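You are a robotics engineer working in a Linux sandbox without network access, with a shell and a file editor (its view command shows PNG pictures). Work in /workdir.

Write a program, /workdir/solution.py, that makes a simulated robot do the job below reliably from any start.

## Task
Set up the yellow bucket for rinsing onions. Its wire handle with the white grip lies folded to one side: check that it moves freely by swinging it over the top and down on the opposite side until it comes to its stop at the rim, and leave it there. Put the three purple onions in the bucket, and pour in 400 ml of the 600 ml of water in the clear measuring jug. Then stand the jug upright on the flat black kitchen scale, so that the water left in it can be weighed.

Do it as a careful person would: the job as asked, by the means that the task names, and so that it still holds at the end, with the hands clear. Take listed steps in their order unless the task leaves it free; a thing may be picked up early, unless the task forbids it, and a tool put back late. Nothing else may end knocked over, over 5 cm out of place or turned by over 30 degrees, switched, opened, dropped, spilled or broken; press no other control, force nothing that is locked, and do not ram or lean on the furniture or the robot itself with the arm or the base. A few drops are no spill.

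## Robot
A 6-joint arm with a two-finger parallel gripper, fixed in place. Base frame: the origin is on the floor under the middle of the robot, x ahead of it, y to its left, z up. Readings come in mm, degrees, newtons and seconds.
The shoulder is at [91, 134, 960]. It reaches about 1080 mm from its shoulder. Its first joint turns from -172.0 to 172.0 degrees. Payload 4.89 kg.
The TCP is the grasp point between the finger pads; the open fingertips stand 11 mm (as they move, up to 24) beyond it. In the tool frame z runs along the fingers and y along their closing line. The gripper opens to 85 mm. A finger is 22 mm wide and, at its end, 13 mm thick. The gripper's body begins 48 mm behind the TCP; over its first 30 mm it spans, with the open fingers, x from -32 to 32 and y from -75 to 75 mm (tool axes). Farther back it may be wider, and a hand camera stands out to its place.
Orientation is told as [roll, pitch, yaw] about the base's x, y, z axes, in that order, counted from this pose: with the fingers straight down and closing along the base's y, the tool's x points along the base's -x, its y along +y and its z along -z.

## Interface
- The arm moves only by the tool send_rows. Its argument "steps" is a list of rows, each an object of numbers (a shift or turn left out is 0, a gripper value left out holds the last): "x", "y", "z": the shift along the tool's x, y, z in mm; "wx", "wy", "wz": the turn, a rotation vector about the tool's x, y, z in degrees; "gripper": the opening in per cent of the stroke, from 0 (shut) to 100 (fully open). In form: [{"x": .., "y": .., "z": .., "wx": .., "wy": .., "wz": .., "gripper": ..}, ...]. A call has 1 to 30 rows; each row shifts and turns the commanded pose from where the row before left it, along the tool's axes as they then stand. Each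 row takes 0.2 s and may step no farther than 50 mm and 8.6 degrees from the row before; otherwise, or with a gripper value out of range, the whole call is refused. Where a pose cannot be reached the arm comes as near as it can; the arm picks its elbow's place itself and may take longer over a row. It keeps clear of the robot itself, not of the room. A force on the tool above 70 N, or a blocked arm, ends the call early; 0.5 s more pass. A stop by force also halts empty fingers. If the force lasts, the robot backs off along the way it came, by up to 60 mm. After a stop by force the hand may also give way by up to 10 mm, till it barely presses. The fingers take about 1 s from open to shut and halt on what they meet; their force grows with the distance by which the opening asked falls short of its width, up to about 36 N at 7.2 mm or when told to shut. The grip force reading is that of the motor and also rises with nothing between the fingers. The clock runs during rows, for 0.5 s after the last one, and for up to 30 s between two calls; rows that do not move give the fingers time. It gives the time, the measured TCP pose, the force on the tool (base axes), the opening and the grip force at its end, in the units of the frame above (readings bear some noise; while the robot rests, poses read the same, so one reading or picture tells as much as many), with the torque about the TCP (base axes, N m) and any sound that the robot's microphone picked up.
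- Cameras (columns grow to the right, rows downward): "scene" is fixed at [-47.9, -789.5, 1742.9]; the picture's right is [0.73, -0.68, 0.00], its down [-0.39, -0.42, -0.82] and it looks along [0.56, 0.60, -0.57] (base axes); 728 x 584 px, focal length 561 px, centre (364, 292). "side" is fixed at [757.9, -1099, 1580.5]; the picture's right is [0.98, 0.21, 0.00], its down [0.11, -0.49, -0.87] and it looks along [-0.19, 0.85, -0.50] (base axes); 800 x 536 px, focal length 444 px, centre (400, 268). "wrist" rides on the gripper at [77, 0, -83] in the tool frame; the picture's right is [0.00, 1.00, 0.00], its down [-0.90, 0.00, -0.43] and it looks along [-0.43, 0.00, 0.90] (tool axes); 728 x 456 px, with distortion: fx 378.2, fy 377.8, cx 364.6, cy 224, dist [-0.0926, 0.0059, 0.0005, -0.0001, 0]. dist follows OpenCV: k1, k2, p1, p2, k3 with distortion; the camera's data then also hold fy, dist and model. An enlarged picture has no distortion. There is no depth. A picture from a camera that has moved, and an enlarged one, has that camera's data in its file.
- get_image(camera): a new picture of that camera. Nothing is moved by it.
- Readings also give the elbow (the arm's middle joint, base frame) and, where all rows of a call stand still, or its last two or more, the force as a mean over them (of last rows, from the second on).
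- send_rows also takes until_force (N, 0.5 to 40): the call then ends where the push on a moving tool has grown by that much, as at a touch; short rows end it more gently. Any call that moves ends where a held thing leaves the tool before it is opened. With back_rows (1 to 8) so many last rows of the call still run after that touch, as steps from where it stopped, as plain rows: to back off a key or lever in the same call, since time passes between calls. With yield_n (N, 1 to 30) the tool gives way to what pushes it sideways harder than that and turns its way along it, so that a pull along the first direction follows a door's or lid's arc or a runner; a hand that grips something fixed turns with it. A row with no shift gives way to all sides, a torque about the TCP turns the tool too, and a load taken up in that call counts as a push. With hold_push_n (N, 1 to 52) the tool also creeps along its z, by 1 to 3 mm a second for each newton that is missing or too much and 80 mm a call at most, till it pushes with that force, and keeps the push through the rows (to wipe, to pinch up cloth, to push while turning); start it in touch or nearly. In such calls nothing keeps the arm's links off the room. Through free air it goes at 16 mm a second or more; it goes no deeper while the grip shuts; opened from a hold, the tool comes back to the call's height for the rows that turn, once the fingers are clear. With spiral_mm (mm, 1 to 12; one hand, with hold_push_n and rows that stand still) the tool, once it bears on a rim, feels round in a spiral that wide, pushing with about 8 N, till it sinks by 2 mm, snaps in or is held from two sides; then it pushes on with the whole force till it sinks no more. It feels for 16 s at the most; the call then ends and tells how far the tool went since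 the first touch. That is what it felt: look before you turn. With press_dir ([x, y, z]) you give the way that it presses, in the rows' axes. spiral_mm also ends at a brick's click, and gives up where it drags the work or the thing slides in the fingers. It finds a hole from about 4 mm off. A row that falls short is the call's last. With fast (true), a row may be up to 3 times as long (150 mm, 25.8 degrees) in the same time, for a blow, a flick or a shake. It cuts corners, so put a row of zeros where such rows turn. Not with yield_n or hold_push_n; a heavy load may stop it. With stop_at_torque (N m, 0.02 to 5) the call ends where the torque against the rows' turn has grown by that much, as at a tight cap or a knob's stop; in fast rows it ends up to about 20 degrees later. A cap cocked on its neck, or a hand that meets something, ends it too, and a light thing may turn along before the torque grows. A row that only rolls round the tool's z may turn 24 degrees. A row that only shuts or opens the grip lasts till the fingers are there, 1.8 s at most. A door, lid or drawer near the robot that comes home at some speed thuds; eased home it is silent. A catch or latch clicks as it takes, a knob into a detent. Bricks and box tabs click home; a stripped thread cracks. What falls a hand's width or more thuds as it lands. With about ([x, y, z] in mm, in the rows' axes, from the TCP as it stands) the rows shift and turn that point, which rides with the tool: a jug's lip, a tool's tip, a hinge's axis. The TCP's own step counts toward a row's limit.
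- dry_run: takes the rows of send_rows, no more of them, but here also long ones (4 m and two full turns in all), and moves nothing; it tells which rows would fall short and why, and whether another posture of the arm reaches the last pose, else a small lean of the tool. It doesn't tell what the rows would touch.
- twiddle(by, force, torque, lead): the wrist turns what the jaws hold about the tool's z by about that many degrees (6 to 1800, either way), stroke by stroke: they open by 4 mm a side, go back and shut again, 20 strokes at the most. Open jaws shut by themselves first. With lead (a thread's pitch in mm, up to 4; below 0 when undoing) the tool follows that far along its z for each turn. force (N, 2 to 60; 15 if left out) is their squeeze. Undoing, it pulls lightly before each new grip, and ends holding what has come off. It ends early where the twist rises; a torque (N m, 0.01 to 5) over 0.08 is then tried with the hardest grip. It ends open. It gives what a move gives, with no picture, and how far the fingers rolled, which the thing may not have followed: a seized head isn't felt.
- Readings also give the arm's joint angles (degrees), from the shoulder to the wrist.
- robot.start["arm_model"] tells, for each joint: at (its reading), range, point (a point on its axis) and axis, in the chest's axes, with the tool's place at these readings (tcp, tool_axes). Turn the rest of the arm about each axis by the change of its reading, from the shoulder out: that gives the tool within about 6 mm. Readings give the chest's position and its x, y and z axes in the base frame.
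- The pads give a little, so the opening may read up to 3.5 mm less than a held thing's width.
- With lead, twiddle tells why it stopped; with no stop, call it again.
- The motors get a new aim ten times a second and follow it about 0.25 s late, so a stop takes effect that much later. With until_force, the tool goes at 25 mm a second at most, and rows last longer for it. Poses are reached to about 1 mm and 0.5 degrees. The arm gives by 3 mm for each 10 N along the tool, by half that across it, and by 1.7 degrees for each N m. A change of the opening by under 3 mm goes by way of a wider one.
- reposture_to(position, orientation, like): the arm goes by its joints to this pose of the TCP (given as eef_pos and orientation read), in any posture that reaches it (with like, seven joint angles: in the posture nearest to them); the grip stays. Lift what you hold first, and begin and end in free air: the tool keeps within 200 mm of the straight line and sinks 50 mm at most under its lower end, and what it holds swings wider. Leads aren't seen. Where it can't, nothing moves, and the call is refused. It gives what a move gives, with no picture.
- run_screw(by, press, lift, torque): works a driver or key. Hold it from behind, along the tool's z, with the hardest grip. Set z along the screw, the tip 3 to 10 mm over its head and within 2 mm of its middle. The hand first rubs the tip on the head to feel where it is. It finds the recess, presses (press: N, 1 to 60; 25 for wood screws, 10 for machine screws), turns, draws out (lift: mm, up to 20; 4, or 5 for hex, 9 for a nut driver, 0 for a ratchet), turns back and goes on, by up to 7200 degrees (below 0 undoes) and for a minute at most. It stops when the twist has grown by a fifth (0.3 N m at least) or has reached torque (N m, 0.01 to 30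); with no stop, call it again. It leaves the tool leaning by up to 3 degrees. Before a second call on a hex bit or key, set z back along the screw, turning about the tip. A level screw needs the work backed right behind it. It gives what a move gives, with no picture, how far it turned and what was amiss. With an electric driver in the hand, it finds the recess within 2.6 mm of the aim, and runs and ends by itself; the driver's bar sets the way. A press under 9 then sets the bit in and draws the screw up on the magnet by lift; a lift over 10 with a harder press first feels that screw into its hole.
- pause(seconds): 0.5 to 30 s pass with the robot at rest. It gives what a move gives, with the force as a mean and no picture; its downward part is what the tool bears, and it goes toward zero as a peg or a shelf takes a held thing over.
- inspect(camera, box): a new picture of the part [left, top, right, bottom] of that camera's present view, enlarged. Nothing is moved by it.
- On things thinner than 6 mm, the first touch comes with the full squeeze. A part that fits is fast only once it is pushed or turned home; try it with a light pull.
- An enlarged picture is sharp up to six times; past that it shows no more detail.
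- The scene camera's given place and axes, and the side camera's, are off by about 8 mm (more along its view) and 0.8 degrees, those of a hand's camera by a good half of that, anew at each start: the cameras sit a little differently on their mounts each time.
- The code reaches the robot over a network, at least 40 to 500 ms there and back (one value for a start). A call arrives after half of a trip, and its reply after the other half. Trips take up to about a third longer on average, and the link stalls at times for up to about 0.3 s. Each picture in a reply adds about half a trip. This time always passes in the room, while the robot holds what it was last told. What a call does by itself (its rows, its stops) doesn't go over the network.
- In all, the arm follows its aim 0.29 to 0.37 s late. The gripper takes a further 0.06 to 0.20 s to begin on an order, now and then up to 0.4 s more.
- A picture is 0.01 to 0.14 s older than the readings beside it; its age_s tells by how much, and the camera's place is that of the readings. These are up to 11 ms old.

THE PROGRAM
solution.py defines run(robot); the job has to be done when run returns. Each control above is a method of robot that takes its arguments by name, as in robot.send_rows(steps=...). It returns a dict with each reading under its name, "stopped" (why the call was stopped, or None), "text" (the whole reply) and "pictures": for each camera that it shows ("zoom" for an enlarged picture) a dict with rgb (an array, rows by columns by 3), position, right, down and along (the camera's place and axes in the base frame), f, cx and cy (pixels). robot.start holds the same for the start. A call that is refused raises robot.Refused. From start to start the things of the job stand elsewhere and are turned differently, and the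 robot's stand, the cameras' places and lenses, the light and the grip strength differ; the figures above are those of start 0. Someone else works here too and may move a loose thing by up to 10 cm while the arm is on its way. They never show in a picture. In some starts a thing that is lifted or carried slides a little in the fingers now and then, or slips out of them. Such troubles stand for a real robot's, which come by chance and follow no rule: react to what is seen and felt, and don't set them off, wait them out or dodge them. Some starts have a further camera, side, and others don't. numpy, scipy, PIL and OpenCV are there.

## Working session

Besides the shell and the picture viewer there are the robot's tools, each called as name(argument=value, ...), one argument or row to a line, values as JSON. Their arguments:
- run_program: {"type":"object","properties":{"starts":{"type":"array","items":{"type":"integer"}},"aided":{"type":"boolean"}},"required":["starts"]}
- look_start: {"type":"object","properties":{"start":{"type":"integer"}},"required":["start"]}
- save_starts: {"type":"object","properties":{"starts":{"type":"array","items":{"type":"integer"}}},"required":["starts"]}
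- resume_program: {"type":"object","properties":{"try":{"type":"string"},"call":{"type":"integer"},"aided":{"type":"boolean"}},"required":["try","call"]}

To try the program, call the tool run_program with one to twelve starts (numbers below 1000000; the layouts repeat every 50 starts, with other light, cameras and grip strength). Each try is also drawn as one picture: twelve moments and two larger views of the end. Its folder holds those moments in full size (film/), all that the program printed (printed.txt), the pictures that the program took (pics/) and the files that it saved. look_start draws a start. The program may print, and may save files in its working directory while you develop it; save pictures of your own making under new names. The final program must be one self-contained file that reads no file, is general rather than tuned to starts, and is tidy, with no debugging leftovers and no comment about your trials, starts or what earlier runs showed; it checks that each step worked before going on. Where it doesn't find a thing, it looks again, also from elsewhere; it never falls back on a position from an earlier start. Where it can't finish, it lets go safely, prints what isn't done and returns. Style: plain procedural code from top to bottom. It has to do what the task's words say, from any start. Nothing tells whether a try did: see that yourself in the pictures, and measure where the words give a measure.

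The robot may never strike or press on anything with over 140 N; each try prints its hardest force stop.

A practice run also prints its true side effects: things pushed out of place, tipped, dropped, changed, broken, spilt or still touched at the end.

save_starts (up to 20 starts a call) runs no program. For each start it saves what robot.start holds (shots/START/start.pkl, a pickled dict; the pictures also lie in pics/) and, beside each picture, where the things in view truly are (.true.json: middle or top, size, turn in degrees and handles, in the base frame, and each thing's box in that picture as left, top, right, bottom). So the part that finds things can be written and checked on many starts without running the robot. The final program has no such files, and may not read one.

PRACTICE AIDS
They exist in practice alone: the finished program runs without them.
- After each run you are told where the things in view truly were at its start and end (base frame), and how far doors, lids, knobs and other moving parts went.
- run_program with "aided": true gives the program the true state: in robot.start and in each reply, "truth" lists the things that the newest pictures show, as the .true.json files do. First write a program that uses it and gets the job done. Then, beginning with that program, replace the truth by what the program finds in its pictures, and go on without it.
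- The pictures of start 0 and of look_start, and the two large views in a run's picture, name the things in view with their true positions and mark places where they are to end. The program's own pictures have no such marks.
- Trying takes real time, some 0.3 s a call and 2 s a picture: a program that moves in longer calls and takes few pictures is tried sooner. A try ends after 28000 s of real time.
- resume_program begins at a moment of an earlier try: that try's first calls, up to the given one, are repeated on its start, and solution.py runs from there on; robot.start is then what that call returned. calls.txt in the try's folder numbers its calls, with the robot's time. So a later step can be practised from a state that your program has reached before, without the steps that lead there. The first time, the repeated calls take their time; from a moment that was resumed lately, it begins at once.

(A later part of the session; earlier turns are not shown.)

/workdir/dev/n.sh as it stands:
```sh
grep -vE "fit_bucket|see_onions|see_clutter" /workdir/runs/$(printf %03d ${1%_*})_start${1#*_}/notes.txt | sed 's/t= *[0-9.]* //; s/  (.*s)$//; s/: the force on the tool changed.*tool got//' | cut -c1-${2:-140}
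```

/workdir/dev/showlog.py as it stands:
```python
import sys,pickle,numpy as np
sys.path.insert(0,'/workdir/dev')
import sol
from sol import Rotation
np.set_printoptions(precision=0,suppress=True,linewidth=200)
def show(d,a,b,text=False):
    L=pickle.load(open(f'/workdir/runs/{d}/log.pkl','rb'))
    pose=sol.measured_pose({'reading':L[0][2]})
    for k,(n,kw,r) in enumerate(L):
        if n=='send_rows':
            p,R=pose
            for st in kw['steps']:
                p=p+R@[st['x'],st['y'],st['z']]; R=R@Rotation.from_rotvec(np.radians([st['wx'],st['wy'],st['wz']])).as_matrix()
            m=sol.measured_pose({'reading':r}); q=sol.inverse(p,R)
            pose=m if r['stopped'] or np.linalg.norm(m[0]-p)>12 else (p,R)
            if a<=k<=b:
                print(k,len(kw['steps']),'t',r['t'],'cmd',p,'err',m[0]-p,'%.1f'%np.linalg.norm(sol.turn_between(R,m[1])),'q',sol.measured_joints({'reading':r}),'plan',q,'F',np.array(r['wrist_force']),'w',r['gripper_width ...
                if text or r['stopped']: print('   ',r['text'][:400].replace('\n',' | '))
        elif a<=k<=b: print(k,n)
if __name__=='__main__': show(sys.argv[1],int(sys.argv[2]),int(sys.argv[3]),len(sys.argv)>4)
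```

run_program(
  starts=[32,3,10,19,24,44],
  aided=true,
)

```text
start 32: the program ran to its end; ended at 698 s after 253 calls; force stops 0; side effects: none; picture: runs/043_start32/film.png
truly, at the start (base frame, mm): bucket handle middle [658.0, 263.0, 1138.0], turned to -93.0 degrees (shut 93.0, open -93.0); red onion middle [542.0, -27.0, 932.0], turned -162.0 degrees; bucket middle [536.0, 315.0, 1032.0], turned -113.0 degrees; red onion middle [666.0, -64.0, 931.0], turned -135.0 degrees; red onion middle [728.0, -159.0, 926.0], turned 142.0 degrees; measuring jug middle [546.0, -239.0, 972.0], turned 8.0 degrees; kitchen scale pan top [562.0, -500.0, 918.0], turned -90.0 degrees
truly, at the end (base frame, mm): bucket handle middle [414.0, 372.0, 1138.0], turned to 93.0 degrees (shut 93.0, open -93.0); red onion middle [532.0, 378.0, 935.0], turned -74.0 degrees; bucket middle [536.0, 319.0, 1032.0], turned -113.0 degrees; red onion middle [547.0, 317.0, 935.0], turned -109.0 degrees; red onion middle [511.0, 269.0, 931.0], turned 145.0 degrees; measuring jug middle [551.0, -483.0, 990.0], turned 136.0 degrees; kitchen scale pan top [562.0, -500.0, 918.0], turned -90.0 degrees; large sizing ring middle [760.0, -564.0, 949.0], turned 0.0 degrees; kitchen scale middle [544.0, -500.0, 909.0], turned -90.0 degrees; small sizing ring middle [605.0, -659.0, 936.0], turned 0.0 degrees; kitchen scale tare button middle [458.0, -555.0, 919.0], slid to -0.0 (shut 0.0, open 2.0); marker pen middle [774.0, -400.0, 909.0], turned -82.0 degrees; lid middle [924.0, -470.0, 996.0], turned -90.0 degrees; onion middle [766.0, -724.0, 941.0], turned 0.0 degrees; onion middle [832.0, -680.0, 944.0], turned 0.0 degrees; sample box middle [924.0, -470.0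, 949.0], turned -90.0 degrees
truly, parts that move: bucket handle turns from 93 (shut) to -93 (open) degrees: -93 at the start, -93 to 93 on the way, 93 at the end; kitchen scale tare button slides from 0 (shut) to 2 (open) mm: -0 at the start, -0 to -0 on the way, -0 at the end; spray bottle trigger turns from 0 (shut) to 20 (open) degrees: -0 at the start, -0 to -0 on the way, -0 at the end; left packing bench drawer slides from 0 (shut) to 415 (open) mm: 0 at the start, 0 to 0 on the way, 0 at the end
believed onions [[496.0, 33.0, 929.0], [667.0, -65.0, 929.0], [778.0, -102.0, 929.0]]
believed jug [ 528. -300.  899.]
believed bucket [467. 312. 899.]
believed pan [ 600. -440.  918.]
The job is done; 402 ml were poured.

start 3: the program ran to its end; ended at 651 s after 246 calls; force stops 0; side effects: none; picture: runs/043_start3/film.png
truly, at the start (base frame, mm): bucket handle middle [549.0, 105.0, 1138.0], turned to -93.0 degrees (shut 93.0, open -93.0); red onion middle [567.0, -171.0, 932.0], turned -12.0 degrees; bucket middle [569.0, 236.0, 1032.0], turned 171.0 degrees; red onion middle [653.0, -12.0, 931.0], turned -102.0 degrees; red onion middle [770.0, -146.0, 926.0], turned 165.0 degrees; measuring jug middle [629.0, -359.0, 972.0], turned -13.0 degrees; kitchen scale pan top [612.0, -550.0, 918.0], turned -90.0 degrees
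truly, at the end (base frame, mm): bucket handle middle [592.0, 371.0, 1138.0], turned to 93.0 degrees (shut 93.0, open -93.0); red onion middle [560.0, 219.0, 936.0], turned -54.0 degrees; bucket middle [571.0, 240.0, 1032.0], turned 171.0 degrees; red onion middle [624.0, 236.0, 934.0], turned -29.0 degrees; red onion middle [503.0, 277.0, 930.0], turned -98.0 degrees; measuring jug middle [600.0, -533.0, 990.0], turned 127.0 degrees; kitchen scale pan top [612.0, -550.0, 918.0], turned -90.0 degrees; kitchen scale middle [594.0, -550.0, 909.0], turned -90.0 degrees; large sizing ring middle [810.0, -614.0, 949.0], turned 0.0 degrees; small sizing ring middle [655.0, -709.0, 936.0], turned 0.0 degrees; kitchen scale tare button middle [508.0, -605.0, 919.0], slid to -0.0 (shut 0.0, open 2.0); marker pen middle [824.0, -450.0, 909.0], turned -82.0 degrees; lid middle [974.0, -520.0, 996.0], turned -90.0 degrees; onion middle [816.0, -774.0, 941.0], turned 0.0 degrees; onion middle [882.0, -730.0, 944.0], turned 0.0 degrees; sample box middle [974.0, -520.0, 949.0], turned -90.0 degrees
truly, parts that move: bucket handle turns from 93 (shut) to -93 (open) degrees: -93 at the start, -93 to 93 on the way, 93 at the end; kitchen scale tare button slides from 0 (shut) to 2 (open) mm: -0 at the start, -0 to -0 on the way, -0 at the end; spray bottle trigger turns from 0 (shut) to 20 (open) degrees: -0 at the start, -0 to -0 on the way, -0 at the end; left packing bench drawer slides from 0 (shut) to 415 (open) mm: 0 at the start, 0 to 0 on the way, 0 at the end
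believed onions [[494.0, -151.0, 928.0], [653.0, -11.0, 928.0], [753.0, -218.0, 928.0]]
believed jug [ 631. -298.  898.]
believed bucket [602. 302. 898.]
believed pan [ 632. -485.  917.]
The job is done; 400 ml were poured.

start 10: the program ran to its end; ended at 662 s after 245 calls; force stops 0; side effects: none; picture: runs/043_start10/film.png
truly, at the start (base frame, mm): bucket handle middle [713.0, 164.0, 1138.0], turned to -93.0 degrees (shut 93.0, open -93.0); red onion middle [728.0, -47.0, 932.0], turned -22.0 degrees; bucket middle [582.0, 186.0, 1032.0], turned -99.0 degrees; red onion middle [696.0, -200.0, 931.0], turned 100.0 degrees; red onion middle [828.0, -328.0, 926.0], turned -165.0 degrees; measuring jug middle [499.0, -304.0, 972.0], turned 82.0 degrees; kitchen scale pan top [612.0, -550.0, 918.0], turned -90.0 degrees
truly, at the end (base frame, mm): bucket handle middle [449.0, 212.0, 1138.0], turned to 93.0 degrees (shut 93.0, open -93.0); red onion middle [559.0, 189.0, 936.0], turned 11.0 degrees; bucket middle [580.0, 189.0, 1032.0], turned -100.0 degrees; red onion middle [605.0, 123.0, 928.0], turned -165.0 degrees; red onion middle [621.0, 211.0, 930.0], turned 152.0 degrees; measuring jug middle [598.0, -534.0, 990.0], turned 133.0 degrees; kitchen scale pan top [612.0, -550.0, 918.0], turned -90.0 degrees; kitchen scale middle [594.0, -550.0, 909.0], turned -90.0 degrees; large sizing ring middle [810.0, -614.0, 949.0], turned 0.0 degrees; small sizing ring middle [655.0, -709.0, 936.0], turned 0.0 degrees; kitchen scale tare button middle [508.0, -605.0, 919.0], slid to -0.0 (shut 0.0, open 2.0); marker pen middle [824.0, -450.0, 909.0], turned -82.0 degrees; lid middle [974.0, -520.0, 996.0], turned -90.0 degrees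; onion middle [816.0, -774.0, 941.0], turned 0.0 degrees; onion middle [882.0, -730.0, 944.0], turned 0.0 degrees; sample box middle [974.0, -520.0, 949.0], turned -90.0 degrees
truly, parts that move: bucket handle turns from 93 (shut) to -93 (open) degrees: -93 at the start, -93 to 93 on the way, 93 at the end; kitchen scale tare button slides from 0 (shut) to 2 (open) mm: -0 at the start, -0 to -0 on the way, -0 at the end; spray bottle trigger turns from 0 (shut) to 20 (open) degrees: -0 at the start, -0 to -0 on the way, -0 at the end; left packing bench drawer slides from 0 (shut) to 415 (open) mm: 0 at the start, 0 to 0 on the way, 0 at the end
believed onions [[753.0, -248.0, 929.0], [727.0, -48.0, 929.0], [832.0, -401.0, 929.0]]
believed jug [ 444. -288.  899.]
believed bucket [571. 258. 899.]
believed pan [ 618. -483.  918.]
The job is done; 391 ml were poured.

start 19: the program ran to its end; ended at 691 s after 255 calls; force stops 0; side effects: jug was dropped, not set down; picture: runs/043_start19/film.png
truly, at the start (base frame, mm): bucket handle middle [585.0, 18.0, 1138.0], turned to -93.0 degrees (shut 93.0, open -93.0); red onion middle [572.0, -209.0, 932.0], turned 150.0 degrees; bucket middle [561.0, 148.0, 1032.0], turned -170.0 degrees; red onion middle [701.0, -186.0, 931.0], turned -171.0 degrees; red onion middle [766.0, -342.0, 926.0], turned 65.0 degrees; measuring jug middle [520.0, -367.0, 972.0], turned 76.0 degrees; kitchen scale pan top [612.0, -600.0, 918.0], turned -90.0 degrees
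truly, at the end (base frame, mm): bucket handle middle [542.0, 279.0, 1138.0], turned to 93.0 degrees (shut 93.0, open -93.0); red onion middle [635.0, 152.0, 936.0], turned 132.0 degrees; bucket middle [564.0, 148.0, 1032.0], turned -170.0 degrees; red onion middle [576.0, 148.0, 934.0], turned -176.0 degrees; red onion middle [525.0, 114.0, 930.0], turned 117.0 degrees; measuring jug middle [612.0, -541.0, 990.0], turned 82.0 degrees; kitchen scale pan top [612.0, -600.0, 918.0], turned -90.0 degrees; kitchen scale middle [594.0, -600.0, 909.0], turned -90.0 degrees; kitchen scale tare button middle [508.0, -655.0, 919.0], slid to -0.0 (shut 0.0, open 2.0); small sizing ring middle [655.0, -759.0, 936.0], turned 0.0 degrees; large sizing ring middle [810.0, -664.0, 949.0], turned 0.0 degrees; marker pen middle [824.0, -500.0, 909.0], turned -82.0 degrees
truly, parts that move: bucket handle turns from 93 (shut) to -93 (open) degrees: -93 at the start, -93 to 93 on the way, 93 at the end; spray bottle trigger turns from 0 (shut) to 20 (open) degrees: -0 at the start, -0 to -0 on the way, -0 at the end; left packing bench drawer slides from 0 (shut) to 415 (open) mm: 0 at the start, 0 to 0 on the way, 0 at the end; kitchen scale tare button slides from 0 (shut) to 2 (open) mm: -0 at the start, -0 to -0 on the way, -0 at the end; right packing bench drawer slides from 0 (shut) to 415 (open) mm: 0 at the start, 0 to 0 on the way, 0 at the end
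believed onions [[584.0, -135.0, 929.0], [700.0, -186.0, 929.0], [836.0, -317.0, 929.0]]
believed jug [ 577. -384.  899.]
believed bucket [591.  84. 899.]
believed pan [ 556. -623.  918.]
Not done: stand the jug on the scale. Why: the jug did not meet the scale's pan.

start 24: the program ran to its end; ended at 382 s after 172 calls; force stops 0; side effects: none; picture: runs/043_start24/film.png
truly, at the start (base frame, mm): bucket handle middle [611.0, 381.0, 1138.0], turned to -93.0 degrees (shut 93.0, open -93.0); red onion middle [637.0, -4.0, 932.0], turned -22.0 degrees; bucket middle [642.0, 252.0, 1032.0], turned 13.0 degrees; red onion middle [655.0, -138.0, 931.0], turned 2.0 degrees; red onion middle [829.0, -114.0, 926.0], turned -110.0 degrees; measuring jug middle [734.0, -286.0, 972.0], turned -28.0 degrees; kitchen scale pan top [662.0, -500.0, 918.0], turned -90.0 degrees
truly, at the end (base frame, mm): bucket handle middle [676.0, 122.0, 1138.0], turned to 93.0 degrees (shut 93.0, open -93.0); red onion middle [646.0, 224.0, 936.0], turned 10.0 degrees; bucket middle [645.0, 251.0, 1032.0], turned 13.0 degrees; red onion middle [612.0, 285.0, 934.0], turned 80.0 degrees; red onion middle [715.0, 228.0, 928.0], turned -138.0 degrees; measuring jug middle [734.0, -286.0, 972.0], turned -28.0 degrees; kitchen scale pan top [662.0, -500.0, 918.0], turned -90.0 degrees; marker pen middle [874.0, -400.0, 909.0], turned -82.0 degrees; kitchen scale middle [644.0, -500.0, 909.0], turned -90.0 degrees; pen middle [954.0, -240.0, 905.0], turned -78.0 degrees; large sizing ring middle [860.0, -564.0, 949.0], turned 0.0 degrees; spray bottle trigger middle [1054.0, -83.0, 1125.0], turned to -0.0 degrees (shut 0.0, open 20.0); lid middle [1024.0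, -470.0, 996.0], turned -90.0 degrees; spray bottle middle [1054.0, -120.0, 1035.0], turned -90.0 degrees; pen pot middle [1064.0, -270.0, 949.0], turned -90.0 degrees; kitchen scale tare button middle [558.0, -555.0, 919.0], slid to -0.0 (shut 0.0, open 2.0)
truly, parts that move: bucket handle turns from 93 (shut) to -93 (open) degrees: -93 at the start, -93 to 93 on the way, 93 at the end; kitchen scale tare button slides from 0 (shut) to 2 (open) mm: -0 at the start, -0 to -0 on the way, -0 at the end; spray bottle trigger turns from 0 (shut) to 20 (open) degrees: -0 at the start, -0 to -0 on the way, -0 at the end; left packing bench drawer slides from 0 (shut) to 415 (open) mm: 0 at the start, 0 to 0 on the way, 0 at the end
believed onions [[697.0, 42.0, 930.0], [656.0, -136.0, 930.0], [886.0, -160.0, 930.0]]
believed jug [ 780. -289.  900.]
Not done: pour the water, stand the jug on the scale. Why: the jug's handle is out of reach.

start 44: the program ran to its end; ended at 824 s after 289 calls; force stops 0; side effects: none; picture: runs/043_start44/film.png
truly, at the start (base frame, mm): bucket handle middle [776.0, 297.0, 1138.0], turned to -93.0 degrees (shut 93.0, open -93.0); red onion middle [573.0, -120.0, 932.0], turned -125.0 degrees; bucket middle [651.0, 253.0, 1032.0], turned -71.0 degrees; red onion middle [780.0, -232.0, 931.0], turned -167.0 degrees; red onion middle [878.0, -334.0, 926.0], turned -7.0 degrees; measuring jug middle [548.0, -285.0, 972.0], turned 88.0 degrees; kitchen scale pan top [662.0, -550.0, 918.0], turned -90.0 degrees
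truly, at the end (base frame, mm): bucket handle middle [516.0, 217.0, 1138.0], turned to 93.0 degrees (shut 93.0, open -93.0); red onion middle [594.0, 220.0, 936.0], turned 50.0 degrees; bucket middle [643.0, 256.0, 1032.0], turned -73.0 degrees; red onion middle [648.0, 251.0, 935.0], turned -127.0 degrees; red onion middle [708.0, 214.0, 931.0], turned 83.0 degrees; measuring jug middle [647.0, -536.0, 990.0], turned 135.0 degrees; kitchen scale pan top [662.0, -550.0, 918.0], turned -90.0 degrees; kitchen scale middle [644.0, -550.0, 909.0], turned -90.0 degrees; large sizing ring middle [860.0, -614.0, 949.0], turned 0.0 degrees; small sizing ring middle [705.0, -709.0, 936.0], turned 0.0 degrees; kitchen scale tare button middle [558.0, -605.0, 919.0], slid to -0.0 (shut 0.0, open 2.0); marker pen middle [874.0, -450.0, 909.0], turned -82.0 degrees; lid middle [1024.0, -520.0, 996.0], turned -90.0 degrees; onion middle [866.0, -774.0, 941.0], turned 0.0 degrees; onion middle [932.0, -730.0, 944.0], turned 0.0 degrees
truly, parts that move: bucket handle turns from 93 (shut) to -93 (open) degrees: -93 at the start, -93 to 93 on the way, 93 at the end; kitchen scale tare button slides from 0 (shut) to 2 (open) mm: -0 at the start, -0 to -0 on the way, -0 at the end; spray bottle trigger turns from 0 (shut) to 20 (open) degrees: -0 at the start, -0 to -0 on the way, -0 at the end; left packing bench drawer slides from 0 (shut) to 415 (open) mm: 0 at the start, 0 to 0 on the way, 0 at the end; right packing bench drawer slides from 0 (shut) to 415 (open) mm: 0 at the start, 0 to 0 on the way, 0 at the end
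believed onions [[499.0, -109.0, 929.0], [779.0, -231.0, 929.0], [807.0, -362.0, 929.0]]
believed jug [ 543. -359.  899.]
believed bucket [670. 192. 899.]
believed pan [ 638. -488.  918.]
The job is done; 396 ml were poured.
```

```bash
cd /workdir && ls && cat build.sh && sh dev/n.sh 43_19 | tail -60; cat dev/inject.py
```

```text
build.sh
dev
m.png
m0.png
m1.png
mont.py
pics
runs
shots
solution.py
src
start0
summ.py
summ2.py
cd /workdir; cat src/*.py > dev/sol.py; if [ "$1" = final ]; then cp dev/sol.py solution.py; else cat src/*.py dev/logwrap.py > solution.py; fi; python3 -m pyflakes dev/sol.py 2>/dev/null; python3 -c "import sys; sys.path.insert(0,'dev'); import sol"
 145 plan_release -> [[575.8, 138.7, 974.2],arr]
 148 bucket_in_place -> True
 149 STOP stopped in row 15 at [578.1, 137.8, 987.4] gap 63.9
 151 lay_onion_in_bucket -> True
 154 see_bucket -> [[564.1, 148.8, 899.2],280.5]
 154 count_onions_in_bucket -> 3
 157 see_jug -> [517.0, -380.0, 899.2]
 160 see_jug -> [515.5, -381.5, 899.2]
 163 see_jug -> [517.0, -380.0, 899.2]
 163 best_bearing -> 76.9
 163 find_jug -> None
 163 plan_pour -> {aim:[574.1, 148.8, 899.2],pull:[-38.4, -11.3, -0.0],spout:-180,hold:{lean:0,roll:90,hover:120,height:116.0}}
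 163 plan_hold -> {lean:0,roll:90,hover:120,height:116.0}
 166 see_jug -> [515.9, -380.6, 899.2]
 166 jug_in_place -> False
 170 see_jug -> [517.0, -380.0, 899.2]
 173 see_jug -> [517.0, -381.5, 899.2]
 176 see_jug -> [517.0, -380.0, 899.2]
 176 best_bearing -> 77.6
 176 find_jug -> None
 176 plan_pour -> {aim:[574.1, 148.8, 899.2],pull:[-38.4, -11.3, -0.0],spout:-180,hold:{lean:0,roll:90,hover:120,height:116.0}}
 176 plan_hold -> {lean:0,roll:90,hover:120,height:116.0}
 179 see_jug -> [517.5, -381.0, 899.2]
 179 jug_in_place -> True
 182 see_jug -> [517.5, -381.0, 899.2]
 182 jug_in_place -> True
 186 load -> 758.4
 187 take_jug -> None
 187 plan_pour -> {aim:[600.6, 82.3, 899.2],pull:[-79.0, -12.5, -0.0],spout:170,hold:{lean:0,roll:90,hover:120,height:116.0,gap:48.9}}
 189 carry_jug -> None
 191 see_bucket -> [[565.2, 148.0, 899.2],None]
 191 sight_past_jug -> [[565.2, 148.0, 899.2],None]
 191 plan_pour -> {aim:[575.2, 148.0, 899.2],pull:[-76.8, -22.5, -0.0],spout:-180,hold:{lean:0,roll:90,hover:120,height:128.0,gap:48.9}}
 192 carry_jug -> None
 194 see_bucket -> [[565.0, 148.3, 899.2],None]
 194 sight_past_jug -> [[565.0, 148.3, 899.2],None]
 195 carry_jug -> None
 195 bring_jug_to_bucket -> {aim:[575.2, 148.0, 899.2],pull:[-76.8, -22.5, -0.0],spout:-180,hold:{lean:0,roll:90,hover:120,height:128.0,gap:
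 196 load -> 756.4
 199 SLOW send_rows 8 31s
 200 SLOW pause 1 28s
 201 SLOW pause 1 30s
 202 SLOW pause 1 30s
 203 SLOW send_rows 7 33s
 205 load -> 513.8
 213 load -> 381.2
 221 load -> 370.0
 229 load -> 359.8
 233 carry_jug -> None
 235 see_scale_in_place -> False
 236 carry_jug -> None
 238 see_scale -> [None,None]
 239 carry_jug -> None
 241 see_scale -> [None,None]
 244 carry_jug -> None
 246 see_scale -> [[611.0, -600.0, 918.2],[-1.0, -0.0, -0.0]]
 246 sight_past_jug -> [[611.0, -600.0, 918.2],[-1.0, -0.0, -0.0]]
 249 carry_jug -> None
 251 see_scale_in_place -> True
 252 STOP stopped in row 5: the held thing left the tool; the commanded pose is now the measured one at [557.4, -540.9, 1159.7] gap 6.4

_rng=np.random.default_rng(); _once=set()
def _shift(d): return d*heading(_rng.uniform(0,360))
def _wrap(name,before=None,after=None):
    f=globals()[name]
    def g(s,*a,**k):
        first=name not in _once; _once.add(name)
        if first and before: before(s)
        r=f(s,*a,**k)
        if first and after: after(s)
        return r
    globals()[name]=g
def _on(s):
    s['onions']=[o+_shift(75) if i!=1 else o for i,o in enumerate(s['onions'])]; print('believed onions',np.round(s['onions']).tolist())
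def _drop(s):
    p,a=measured_pose(s); move(s,p+95*a[:,2],step=20); set_fingers(s,OPEN); move(s,p,step=20); set_fingers(s,0)
def _jug(s): s['jug']['foot']=s['jug']['foot']+_shift(60); print('believed jug',s['jug']['foot'].round())
def _bk(s): s['bucket']['foot']=s['bucket']['foot']+_shift(70); print('believed bucket',s['bucket']['foot'].round())
def _pan(s): s['pan']=s['pan']+_shift(65); print('believed pan',s['pan'].round())
_wrap('load_onions',before=_on); _wrap('lay_onion_in_bucket',before=_drop); _wrap('plan_hold',before=_jug); _wrap('pour',before=_bk); _wrap('stand_jug_on_scale',before=_pan)
```

```bash
cd /workdir && wc -l src/* && cat src/70_jug.py src/90_run.py
```

```text
   70 src/10_head.py
  296 src/20_arm.py
  109 src/30_camera.py
   87 src/35_bench.py
  306 src/40_things.py
  162 src/45_find.py
  112 src/50_steps.py
  111 src/60_steps.py
  234 src/70_jug.py
   37 src/90_run.py
 1524 total


# ---------------------------------------------------------------- the jug

def jug_hand_axes(spout, tilt, hold):
    """The hand on the jug's handle, the spout towards a bearing and tipped down by `tilt`.

    A hold tells on which side the camera is (roll), how far the hand leans to the side, from what
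    height it comes down (hover), and how high on the jug the fingers are.
    """
    return about_z(spout) @ about_y(tilt - JUG_TAPER) @ hand_axes(hold['roll'], hold['lean'])


def standing_pose(foot, spout, hold):
    """The hand on the handle of the upright jug whose foot is at a place."""
    return foot - HOLD_OUT * heading(spout) + hold['height'] * UP, jug_hand_axes(spout, 0, hold)


def pouring_pose(plan, tilt):
    """The hand with the jug's lip over the plan's aim and all of the jug just above the bucket's rim.

    Up to ENTRY_TILT, before water runs, the jug comes in from nearer to the robot.
    """
    turn = about_z(plan['spout']) @ about_y(tilt)
    drop = (turn @ [JUG_LIP - JUG_FOOT, 0, JUG_HEIGHT])[2]
    lip = plan['aim'] + max(0, 1 - tilt / ENTRY_TILT) * plan['pull'] + (BUCKET_HEIGHT + 25 + max(drop, 10)) * UP
    position = lip + turn @ [-JUG_LIP - HOLD_OUT, 0, plan['hold']['height'] - JUG_HEIGHT]
    return position, jug_hand_axes(plan['spout'], tilt, plan['hold'])


def jug_balls(hold):
    """Balls in the tool frame that stand for the held jug."""
    balls = [(*(out * heading(angle) + height * UP), 20)
             for angle in range(0, 360, 45) for out, height in ((34, 18), (38, 72), (42, 128))]
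    balls = np.array(balls + [(JUG_LIP - 15, 0, JUG_HEIGHT - 12, 16), (-JUG_BAR, 0, 40, 16)])
    position, axes = standing_pose(np.zeros(3), 0, hold)
    return np.column_stack([(balls[:, :3] - position) @ axes, balls[:, 3]])


def plan_pour(s, hold):
    """Where to hold the lip, and with the spout at which bearing, so that the arm can tip the jug; or None."""
    foot, roll, best = s['bucket']['foot'], measured_joints(s)[5], (np.inf, None)
    inwards = -heading(bearing(foot - BASE))
    for short, spout, pull in itertools.product((0, 30, 60), range(-180, 180, 10), range(0, 241, 40)):
        plan = {'aim': foot + short * inwards - 10 * heading(spout), 'pull': pull * inwards, 'spout': spout, 'hold': hold}
        path = joint_path(pouring_pose(plan, tilt) for tilt in range(0, LAST_TILT + 1, 6))
        if path is None:
            continue
        cost = np.abs(path[:, 4] - 90).max() + abs(path[0, 5] - roll) / 8 + pull / 10 + short
        cost += 3 * max(0, 25 - path[:, 2].min())
        if cost < best[0] and min(clearance(s, q, HOLD_WIDTH, ignore=s['jug']) for q in path) > 5:
            best = (cost, plan)
    return best[1]


def plan_standing(s, foot, hold):
    """The pose that stands the jug at a place with the hand on the robot's side of it, or None."""
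    for turn in sorted(range(-135, 136, 15), key=abs):
        position, axes = standing_pose(foot, bearing(foot - BASE) + turn, hold)
        path = joint_path([(position + height * UP, axes) for height in (0, 60, 120)])
        if path is not None and np.abs(path[:, 5]).max() < 150:
            return position, axes
    return None


def plan_hold(s):
    """How to take the jug's handle so that the hand has room, and can pour and reach the scale."""
    jug = s['jug']
    for hover, lean, roll in itertools.product((120, 70), (0, 8, -8, 16, -16), (90, -90)):
        hold = {'lean': lean, 'roll': roll, 'hover': hover, 'height': HOLD_HEIGHT}
        position, axes = standing_pose(jug['foot'], jug['facing'] + 180, hold)
        path = joint_path([(position + height * UP, axes) for height in (0, 60, hover)])
        if (path is not None and min(clearance(s, q, ignore=jug) for q in path) > 8
                and plan_standing(s, s['pan'], hold) and plan_pour(s, hold)):
            return hold
    raise Unfinished("the jug's handle is out of reach")


def load(s, seconds):
    """What the hand bears, in grams or millilitres."""
    return -rest(s, seconds)[2] * ML_PER_NEWTON


def holds_jug(s):
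    """Whether the fingers still span the handle; it is noted how far the jug has slid in them."""
    hold = s['hold']
    if abs(finger_gap(s) - HOLD_WIDTH) > 5:
        return False
    hold['height'] = HOLD_HEIGHT + np.clip(SLIDE_PER_GAP * (hold['gap'] - finger_gap(s)), 0, 35)
    s['held'] = jug_balls(hold)
    return True


def lower(s, position):
    """Lower the held thing till it stands, the hand being about at a position. False if it met nothing."""
    if move(s, position - 25 * UP, step=8, until_force=3):
        return False
    return move(s, measured_pose(s)[0] - 3 * UP, step=3)


def release(s):
    set_fingers(s, OPEN)
    s['held'] = None
    move(s, measured_pose(s)[0] + 110 * UP, step=20)


def take_jug(s):
    """Take the jug by its handle from above, lift it and feel that it hangs in the hand."""
    for _ in range(6):
        find_jug(s)
        s['hold'] = plan_hold(s)
        position, axes = s['taken_at'] = standing_pose(s['jug']['foot'], s['jug']['facing'] + 180, s['hold'])
        if not (travel(s, position + s['hold']['hover'] * UP, axes) and jug_in_place(s)
                and move(s, position + 65 * UP, step=20, until_force=3) and jug_in_place(s)
                and move(s, position, step=20, until_force=3)):
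            continue
        set_fingers(s, 0)
        s['hold']['gap'] = finger_gap(s)
        if (holds_jug(s) and move(s, position + 25 * UP, step=5) and load(s, 2) > 650
                and rise(s, 300) and holds_jug(s) and s['hold']['height'] < HOLD_HEIGHT + 12):
            s['jug'] = None
            return
        if holds_jug(s):
            lower(s, position)
        release(s)
    raise Unfinished('the jug could not be taken')


def carry_jug(s, position, axes):
    if not (travel(s, position, axes, step=25, turn=4) and holds_jug(s)):
        raise Unfinished('the jug slipped or was stopped on its way')


def sight_past_jug(s, see, position, axes):
    """What `see` finds as the hand turns at a pose. The held jug hides a part of each view."""
    views, found = [], (None, None)
    for turn in (0, 60, 120, -60, -120):
        q = inverse(position, about_z(turn) @ axes)
        if found[0] is None and q is not None and clearance(s, q, HOLD_WIDTH) > 5:
            carry_jug(s, position, about_z(turn) @ axes)
            views.append(look(s))
            found = see(s, views)
    return found


def bring_jug_to_bucket(s):
    """Hold the upright jug ready by the bucket, seen to be in its place; gives the pour's plan."""
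    for _ in range(6):
        plan, height = plan_pour(s, s['hold']), s['hold']['height']
        if plan is None:
            raise Unfinished('the arm cannot tip the jug over the bucket')
        foot, _ = sight_past_jug(s, see_bucket, *pouring_pose(plan, 0))
        if foot is None:
            raise Unfinished('the bucket could not be found again')
        if flat_distance(foot, s['bucket']['foot']) < 15:
            carry_jug(s, *pouring_pose(plan, 0))
            if s['hold']['height'] < height + 5:
                return plan
        s['bucket']['foot'] = foot
    raise Unfinished('the bucket does not stay in its place')


def tip_jug(s, plan, last, turn):
    """Tip the jug on or back to a tilt, a few rows at a time. False if cut short."""
    jug_axes = measured_pose(s)[1] @ jug_hand_axes(plan['spout'], 0, plan['hold']).T
    first = np.degrees(np.arctan2(jug_axes[:, 2] @ heading(plan['spout']), jug_axes[2, 2]))
    tilts = [first, ENTRY_TILT, last] if (first - ENTRY_TILT) * (last - ENTRY_TILT) < -50 else [first, last]
    for start, end in zip(tilts, tilts[1:]):
        poses = paced(lambda share: pouring_pose(plan, start + share * (end - start)), 15, turn)
        count = len(poses) if max(start, end) <= ENTRY_TILT else 8
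        if not all(follow(s, poses[row:row + count]) for row in range(0, len(poses), count)):
            return False
    return True


def pour(s):
    """Pour in ever smaller helpings, and weigh the jug after each, till the hand bears POUR_ML less."""
    plan = bring_jug_to_bucket(s)
    full, tilt, poured = load(s, 20), FIRST_TILT, 0.0
    try:
        for _ in range(9):
            if not tip_jug(s, plan, tilt, 1.5):
                break
            for _ in range(3):
                rest(s, 1)
            tip_jug(s, plan, tilt - 12, 2.5)
            rest(s, 1)
            poured = full - load(s, 8 if tilt == FIRST_TILT else 20)
            if poured > POUR_ML - 9 or not holds_jug(s):
                break
            tilt = min(tilt + min((POUR_ML - poured) / ML_PER_DEGREE - 0.2, 7), LAST_TILT)
    finally:
        tip_jug(s, plan, 0, 3)
    if not holds_jug(s):
        raise Unfinished('the jug slipped out of the hand')
    if poured < POUR_ML - 25:
        raise Unfinished(f'only {poured:.0f} ml were poured')
    return poured


def bring_jug_to_scale(s):
    """Hold the jug above the pan, seen to be in its place; gives the hand's goal."""
    for _ in range(4):
        pose = plan_standing(s, s['pan'], s['hold'])
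        if pose is None:
            raise Unfinished('the scale is out of reach')
        position, axes = pose
        carry_jug(s, position + 120 * UP, axes)
        if see_scale_in_place(s, look(s)):
            return position
        pan, display = sight_past_jug(s, see_scale, position + 120 * UP, axes)
        if pan is None:
            raise Unfinished('the scale could not be found again')
        if display @ s['display'] < 0:
            pan, display = pan + 2 * PAN_OFFSET * display, -display
        if flat_distance(pan, s['pan']) < 12:
            carry_jug(s, position + 120 * UP, axes)
            return position
        s['pan'], s['display'] = pan, display
    raise Unfinished('the scale does not stay in its place')


def stand_jug_on_scale(s):
    """Lower the jug till the pan bears it, let go, and see from above that it stands there."""
    position = bring_jug_to_scale(s)
    if not (move(s, position + 70 * UP, step=20) and lower(s, position)):
        raise Unfinished("the jug did not meet the scale's pan")
    release(s)
    s['jug'] = {'foot': s['pan'], 'facing': None}
    for turn in (0, 90, 90):
        go_to_view(s, s['pan'] + 80 * UP, hand_facing(s) + turn, 0, 320, 180)
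        if see_jug_on_pan(s, look(s)):
            return
    raise Unfinished('the jug is not seen to stand on the pan')


# ---------------------------------------------------------------- the job

def let_go(s):
    """Put what the hand holds back where it was taken, and lift the open hand clear."""
    rest(s, 0.5)
    if s['held'] is not None and finger_gap(s) > 20:
        position, axes = s['taken_at']
        rise(s)
        if not (travel(s, position + 60 * UP, axes, step=25, turn=4) and lower(s, position)) and finger_gap(s) > 20:
            raise Unfinished('what it holds would fall')
    set_fingers(s, OPEN)
    rise(s)


def run(robot):
    s = {'robot': robot, 'reading': robot.start, 'mount': np.zeros(6), 'bench': BASE[2] - 60,
         'bucket': None, 'jug': None, 'onions': [], 'clutter': None, 'held': None}
    undone = ['swing the handle over', 'put the onions in the bucket', 'pour the water', 'stand the jug on the scale']
    try:
        survey(s)
        swing_handle(s)
        undone.pop(0)
        load_onions(s)
        undone.pop(0)
        take_jug(s)
        poured = pour(s)
        undone.pop(0)
        stand_jug_on_scale(s)
        print(f'The job is done; {poured:.0f} ml were poured.')
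    except (Unfinished, robot.Refused) as trouble:
        print(f"Not done: {', '.join(undone)}. Why: {trouble}.")
        try:
            let_go(s)
        except (Unfinished, robot.Refused) as trouble:
            print(f'The hand could not let go. Why: {trouble}.')
```

```bash
cd /workdir && ls runs | tail -8; sh dev/n.sh 43_19 | tail -5; cat runs/043_start19/calls.txt | tail -22; tail -15 runs/043_start19/printed.txt | cut -c1-300; python3 dev/showlog.py 043_start19 244 260
```

```text
042_start32
042_start5
043_start10
043_start19
043_start24
043_start3
043_start32
043_start44
 246 see_scale -> [[611.0, -600.0, 918.2],[-1.0, -0.0, -0.0]]
 246 sight_past_jug -> [[611.0, -600.0, 918.2],[-1.0, -0.0, -0.0]]
 249 carry_jug -> None
 251 see_scale_in_place -> True
 252 STOP stopped in row 5: the held thing left the tool; the commanded pose is now the measured one at [557.4, -540.9, 1159.7] gap 6.4
234 634.7 s pause
235 634.9 s get_image
236 636.2 s send_rows
237 637.4 s pause
238 637.6 s get_image
239 642.5 s send_rows
240 643.7 s pause
241 643.8 s get_image
242 652.1 s send_rows
243 659.0 s send_rows
244 663.3 s send_rows
245 664.4 s pause
246 664.6 s get_image
247 672.8 s send_rows
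248 679.7 s send_rows
249 681.4 s send_rows
250 682.6 s pause
251 682.7 s get_image
252 684.6 s send_rows
253 685.7 s pause
254 688.0 s send_rows
255 690.5 s send_rows
believed onions [[584.0, -135.0, 929.0], [700.0, -186.0, 929.0], [836.0, -317.0, 929.0]]
believed jug [ 577. -384.  899.]
believed bucket [591.  84. 899.]
believed pan [ 556. -623.  918.]
Not done: stand the jug on the scale. Why: the jug did not meet the scale's pan.
244 17 t 663.3 cmd [ 506. -560. 1165.] err [ 1. -1.  2.] 0.3 q [-63.  33.  44.  74.  88. 139.] plan [-63.  32.  44.  75.  88. 139.] F [-1. -0. -3.] w 46.6 None
245 pause
246 get_image
247 30 t 672.8 cmd [ 530. -551. 1176.] err [ 1. -2.  1.] 0.4 q [-61.  33.  41.  75.  89.  27.] plan [-61.  33.  42.  75.  89.  27.] F [-0.  0. -4.] w 46.6 None
248 30 t 679.7 cmd [ 554. -541. 1186.] err [ 1. -1. -1.] 0.3 q [-58.  34.  40.  75.  90. -89.] plan [-58.  34.  40.  76.  89. -89.] F [-0. -1. -4.] w 45.8 None
249 4 t 681.4 cmd [ 556. -540. 1187.] err [ 1. -1. -0.] 0.3 q [ -58.   34.   40.   76.   89. -101.] plan [ -58.   34.   40.   76.   89. -101.] F [-0. -0. -3.] w 45.8 None
250 pause
251 get_image
252 5 t 684.6 cmd [ 557. -541. 1139.] err [ 1. -0. 20.] 0.4 q [ -58.   32.   46.   81.   89. -101.] plan [ -58.   32.   50.   84.   89. -101.] F [-1.  0. -0.] w 6.4 stopped in row 5: the held thing left the tool; the commanded pose is now the measured one
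    t: 684.6 | eef_pos: [557.4, -540.9, 1159.7] | orientation: [-2.6, -0.1, 42.5] | wrist_force: [-0.7, 0.4, -0.1] | wrist_torque: [-0.03, -0.02, 0.02] | gripper_width: 6.4 | gripper_force: 1.7 | joint angles: [-58.1, 32.3, 0.0, 46.2, 81.1, 89.4, -100.6] | elbow: [188.0, -190.8, 1318.2] | joints allow a turn about the tool's z of: [270.0, -70.0] | chest position: [-0.0, 0.1, 959.9] | chest axes: [[1.0, 0.0, 0.0], [0.0, 1.0
253 pause
254 1 t 688.0 cmd [ 557. -541. 1160.] err [ 0. -0. -0.] 0.1 q [ -58.   32.   46.   81.   89. -101.] plan [ -58.   32.   46.   81.   89. -101.] F [ 1. -0.  1.] w 85.4 None
255 8 t 690.5 cmd [ 547. -530. 1259.] err [-0. -1. -1.] 0.1 q [ -58.   38.   22.   62.   89. -101.] plan [ -58.   37.   22.   62.   89. -101.] F [0. 1. 0.] w 85.4 None
```

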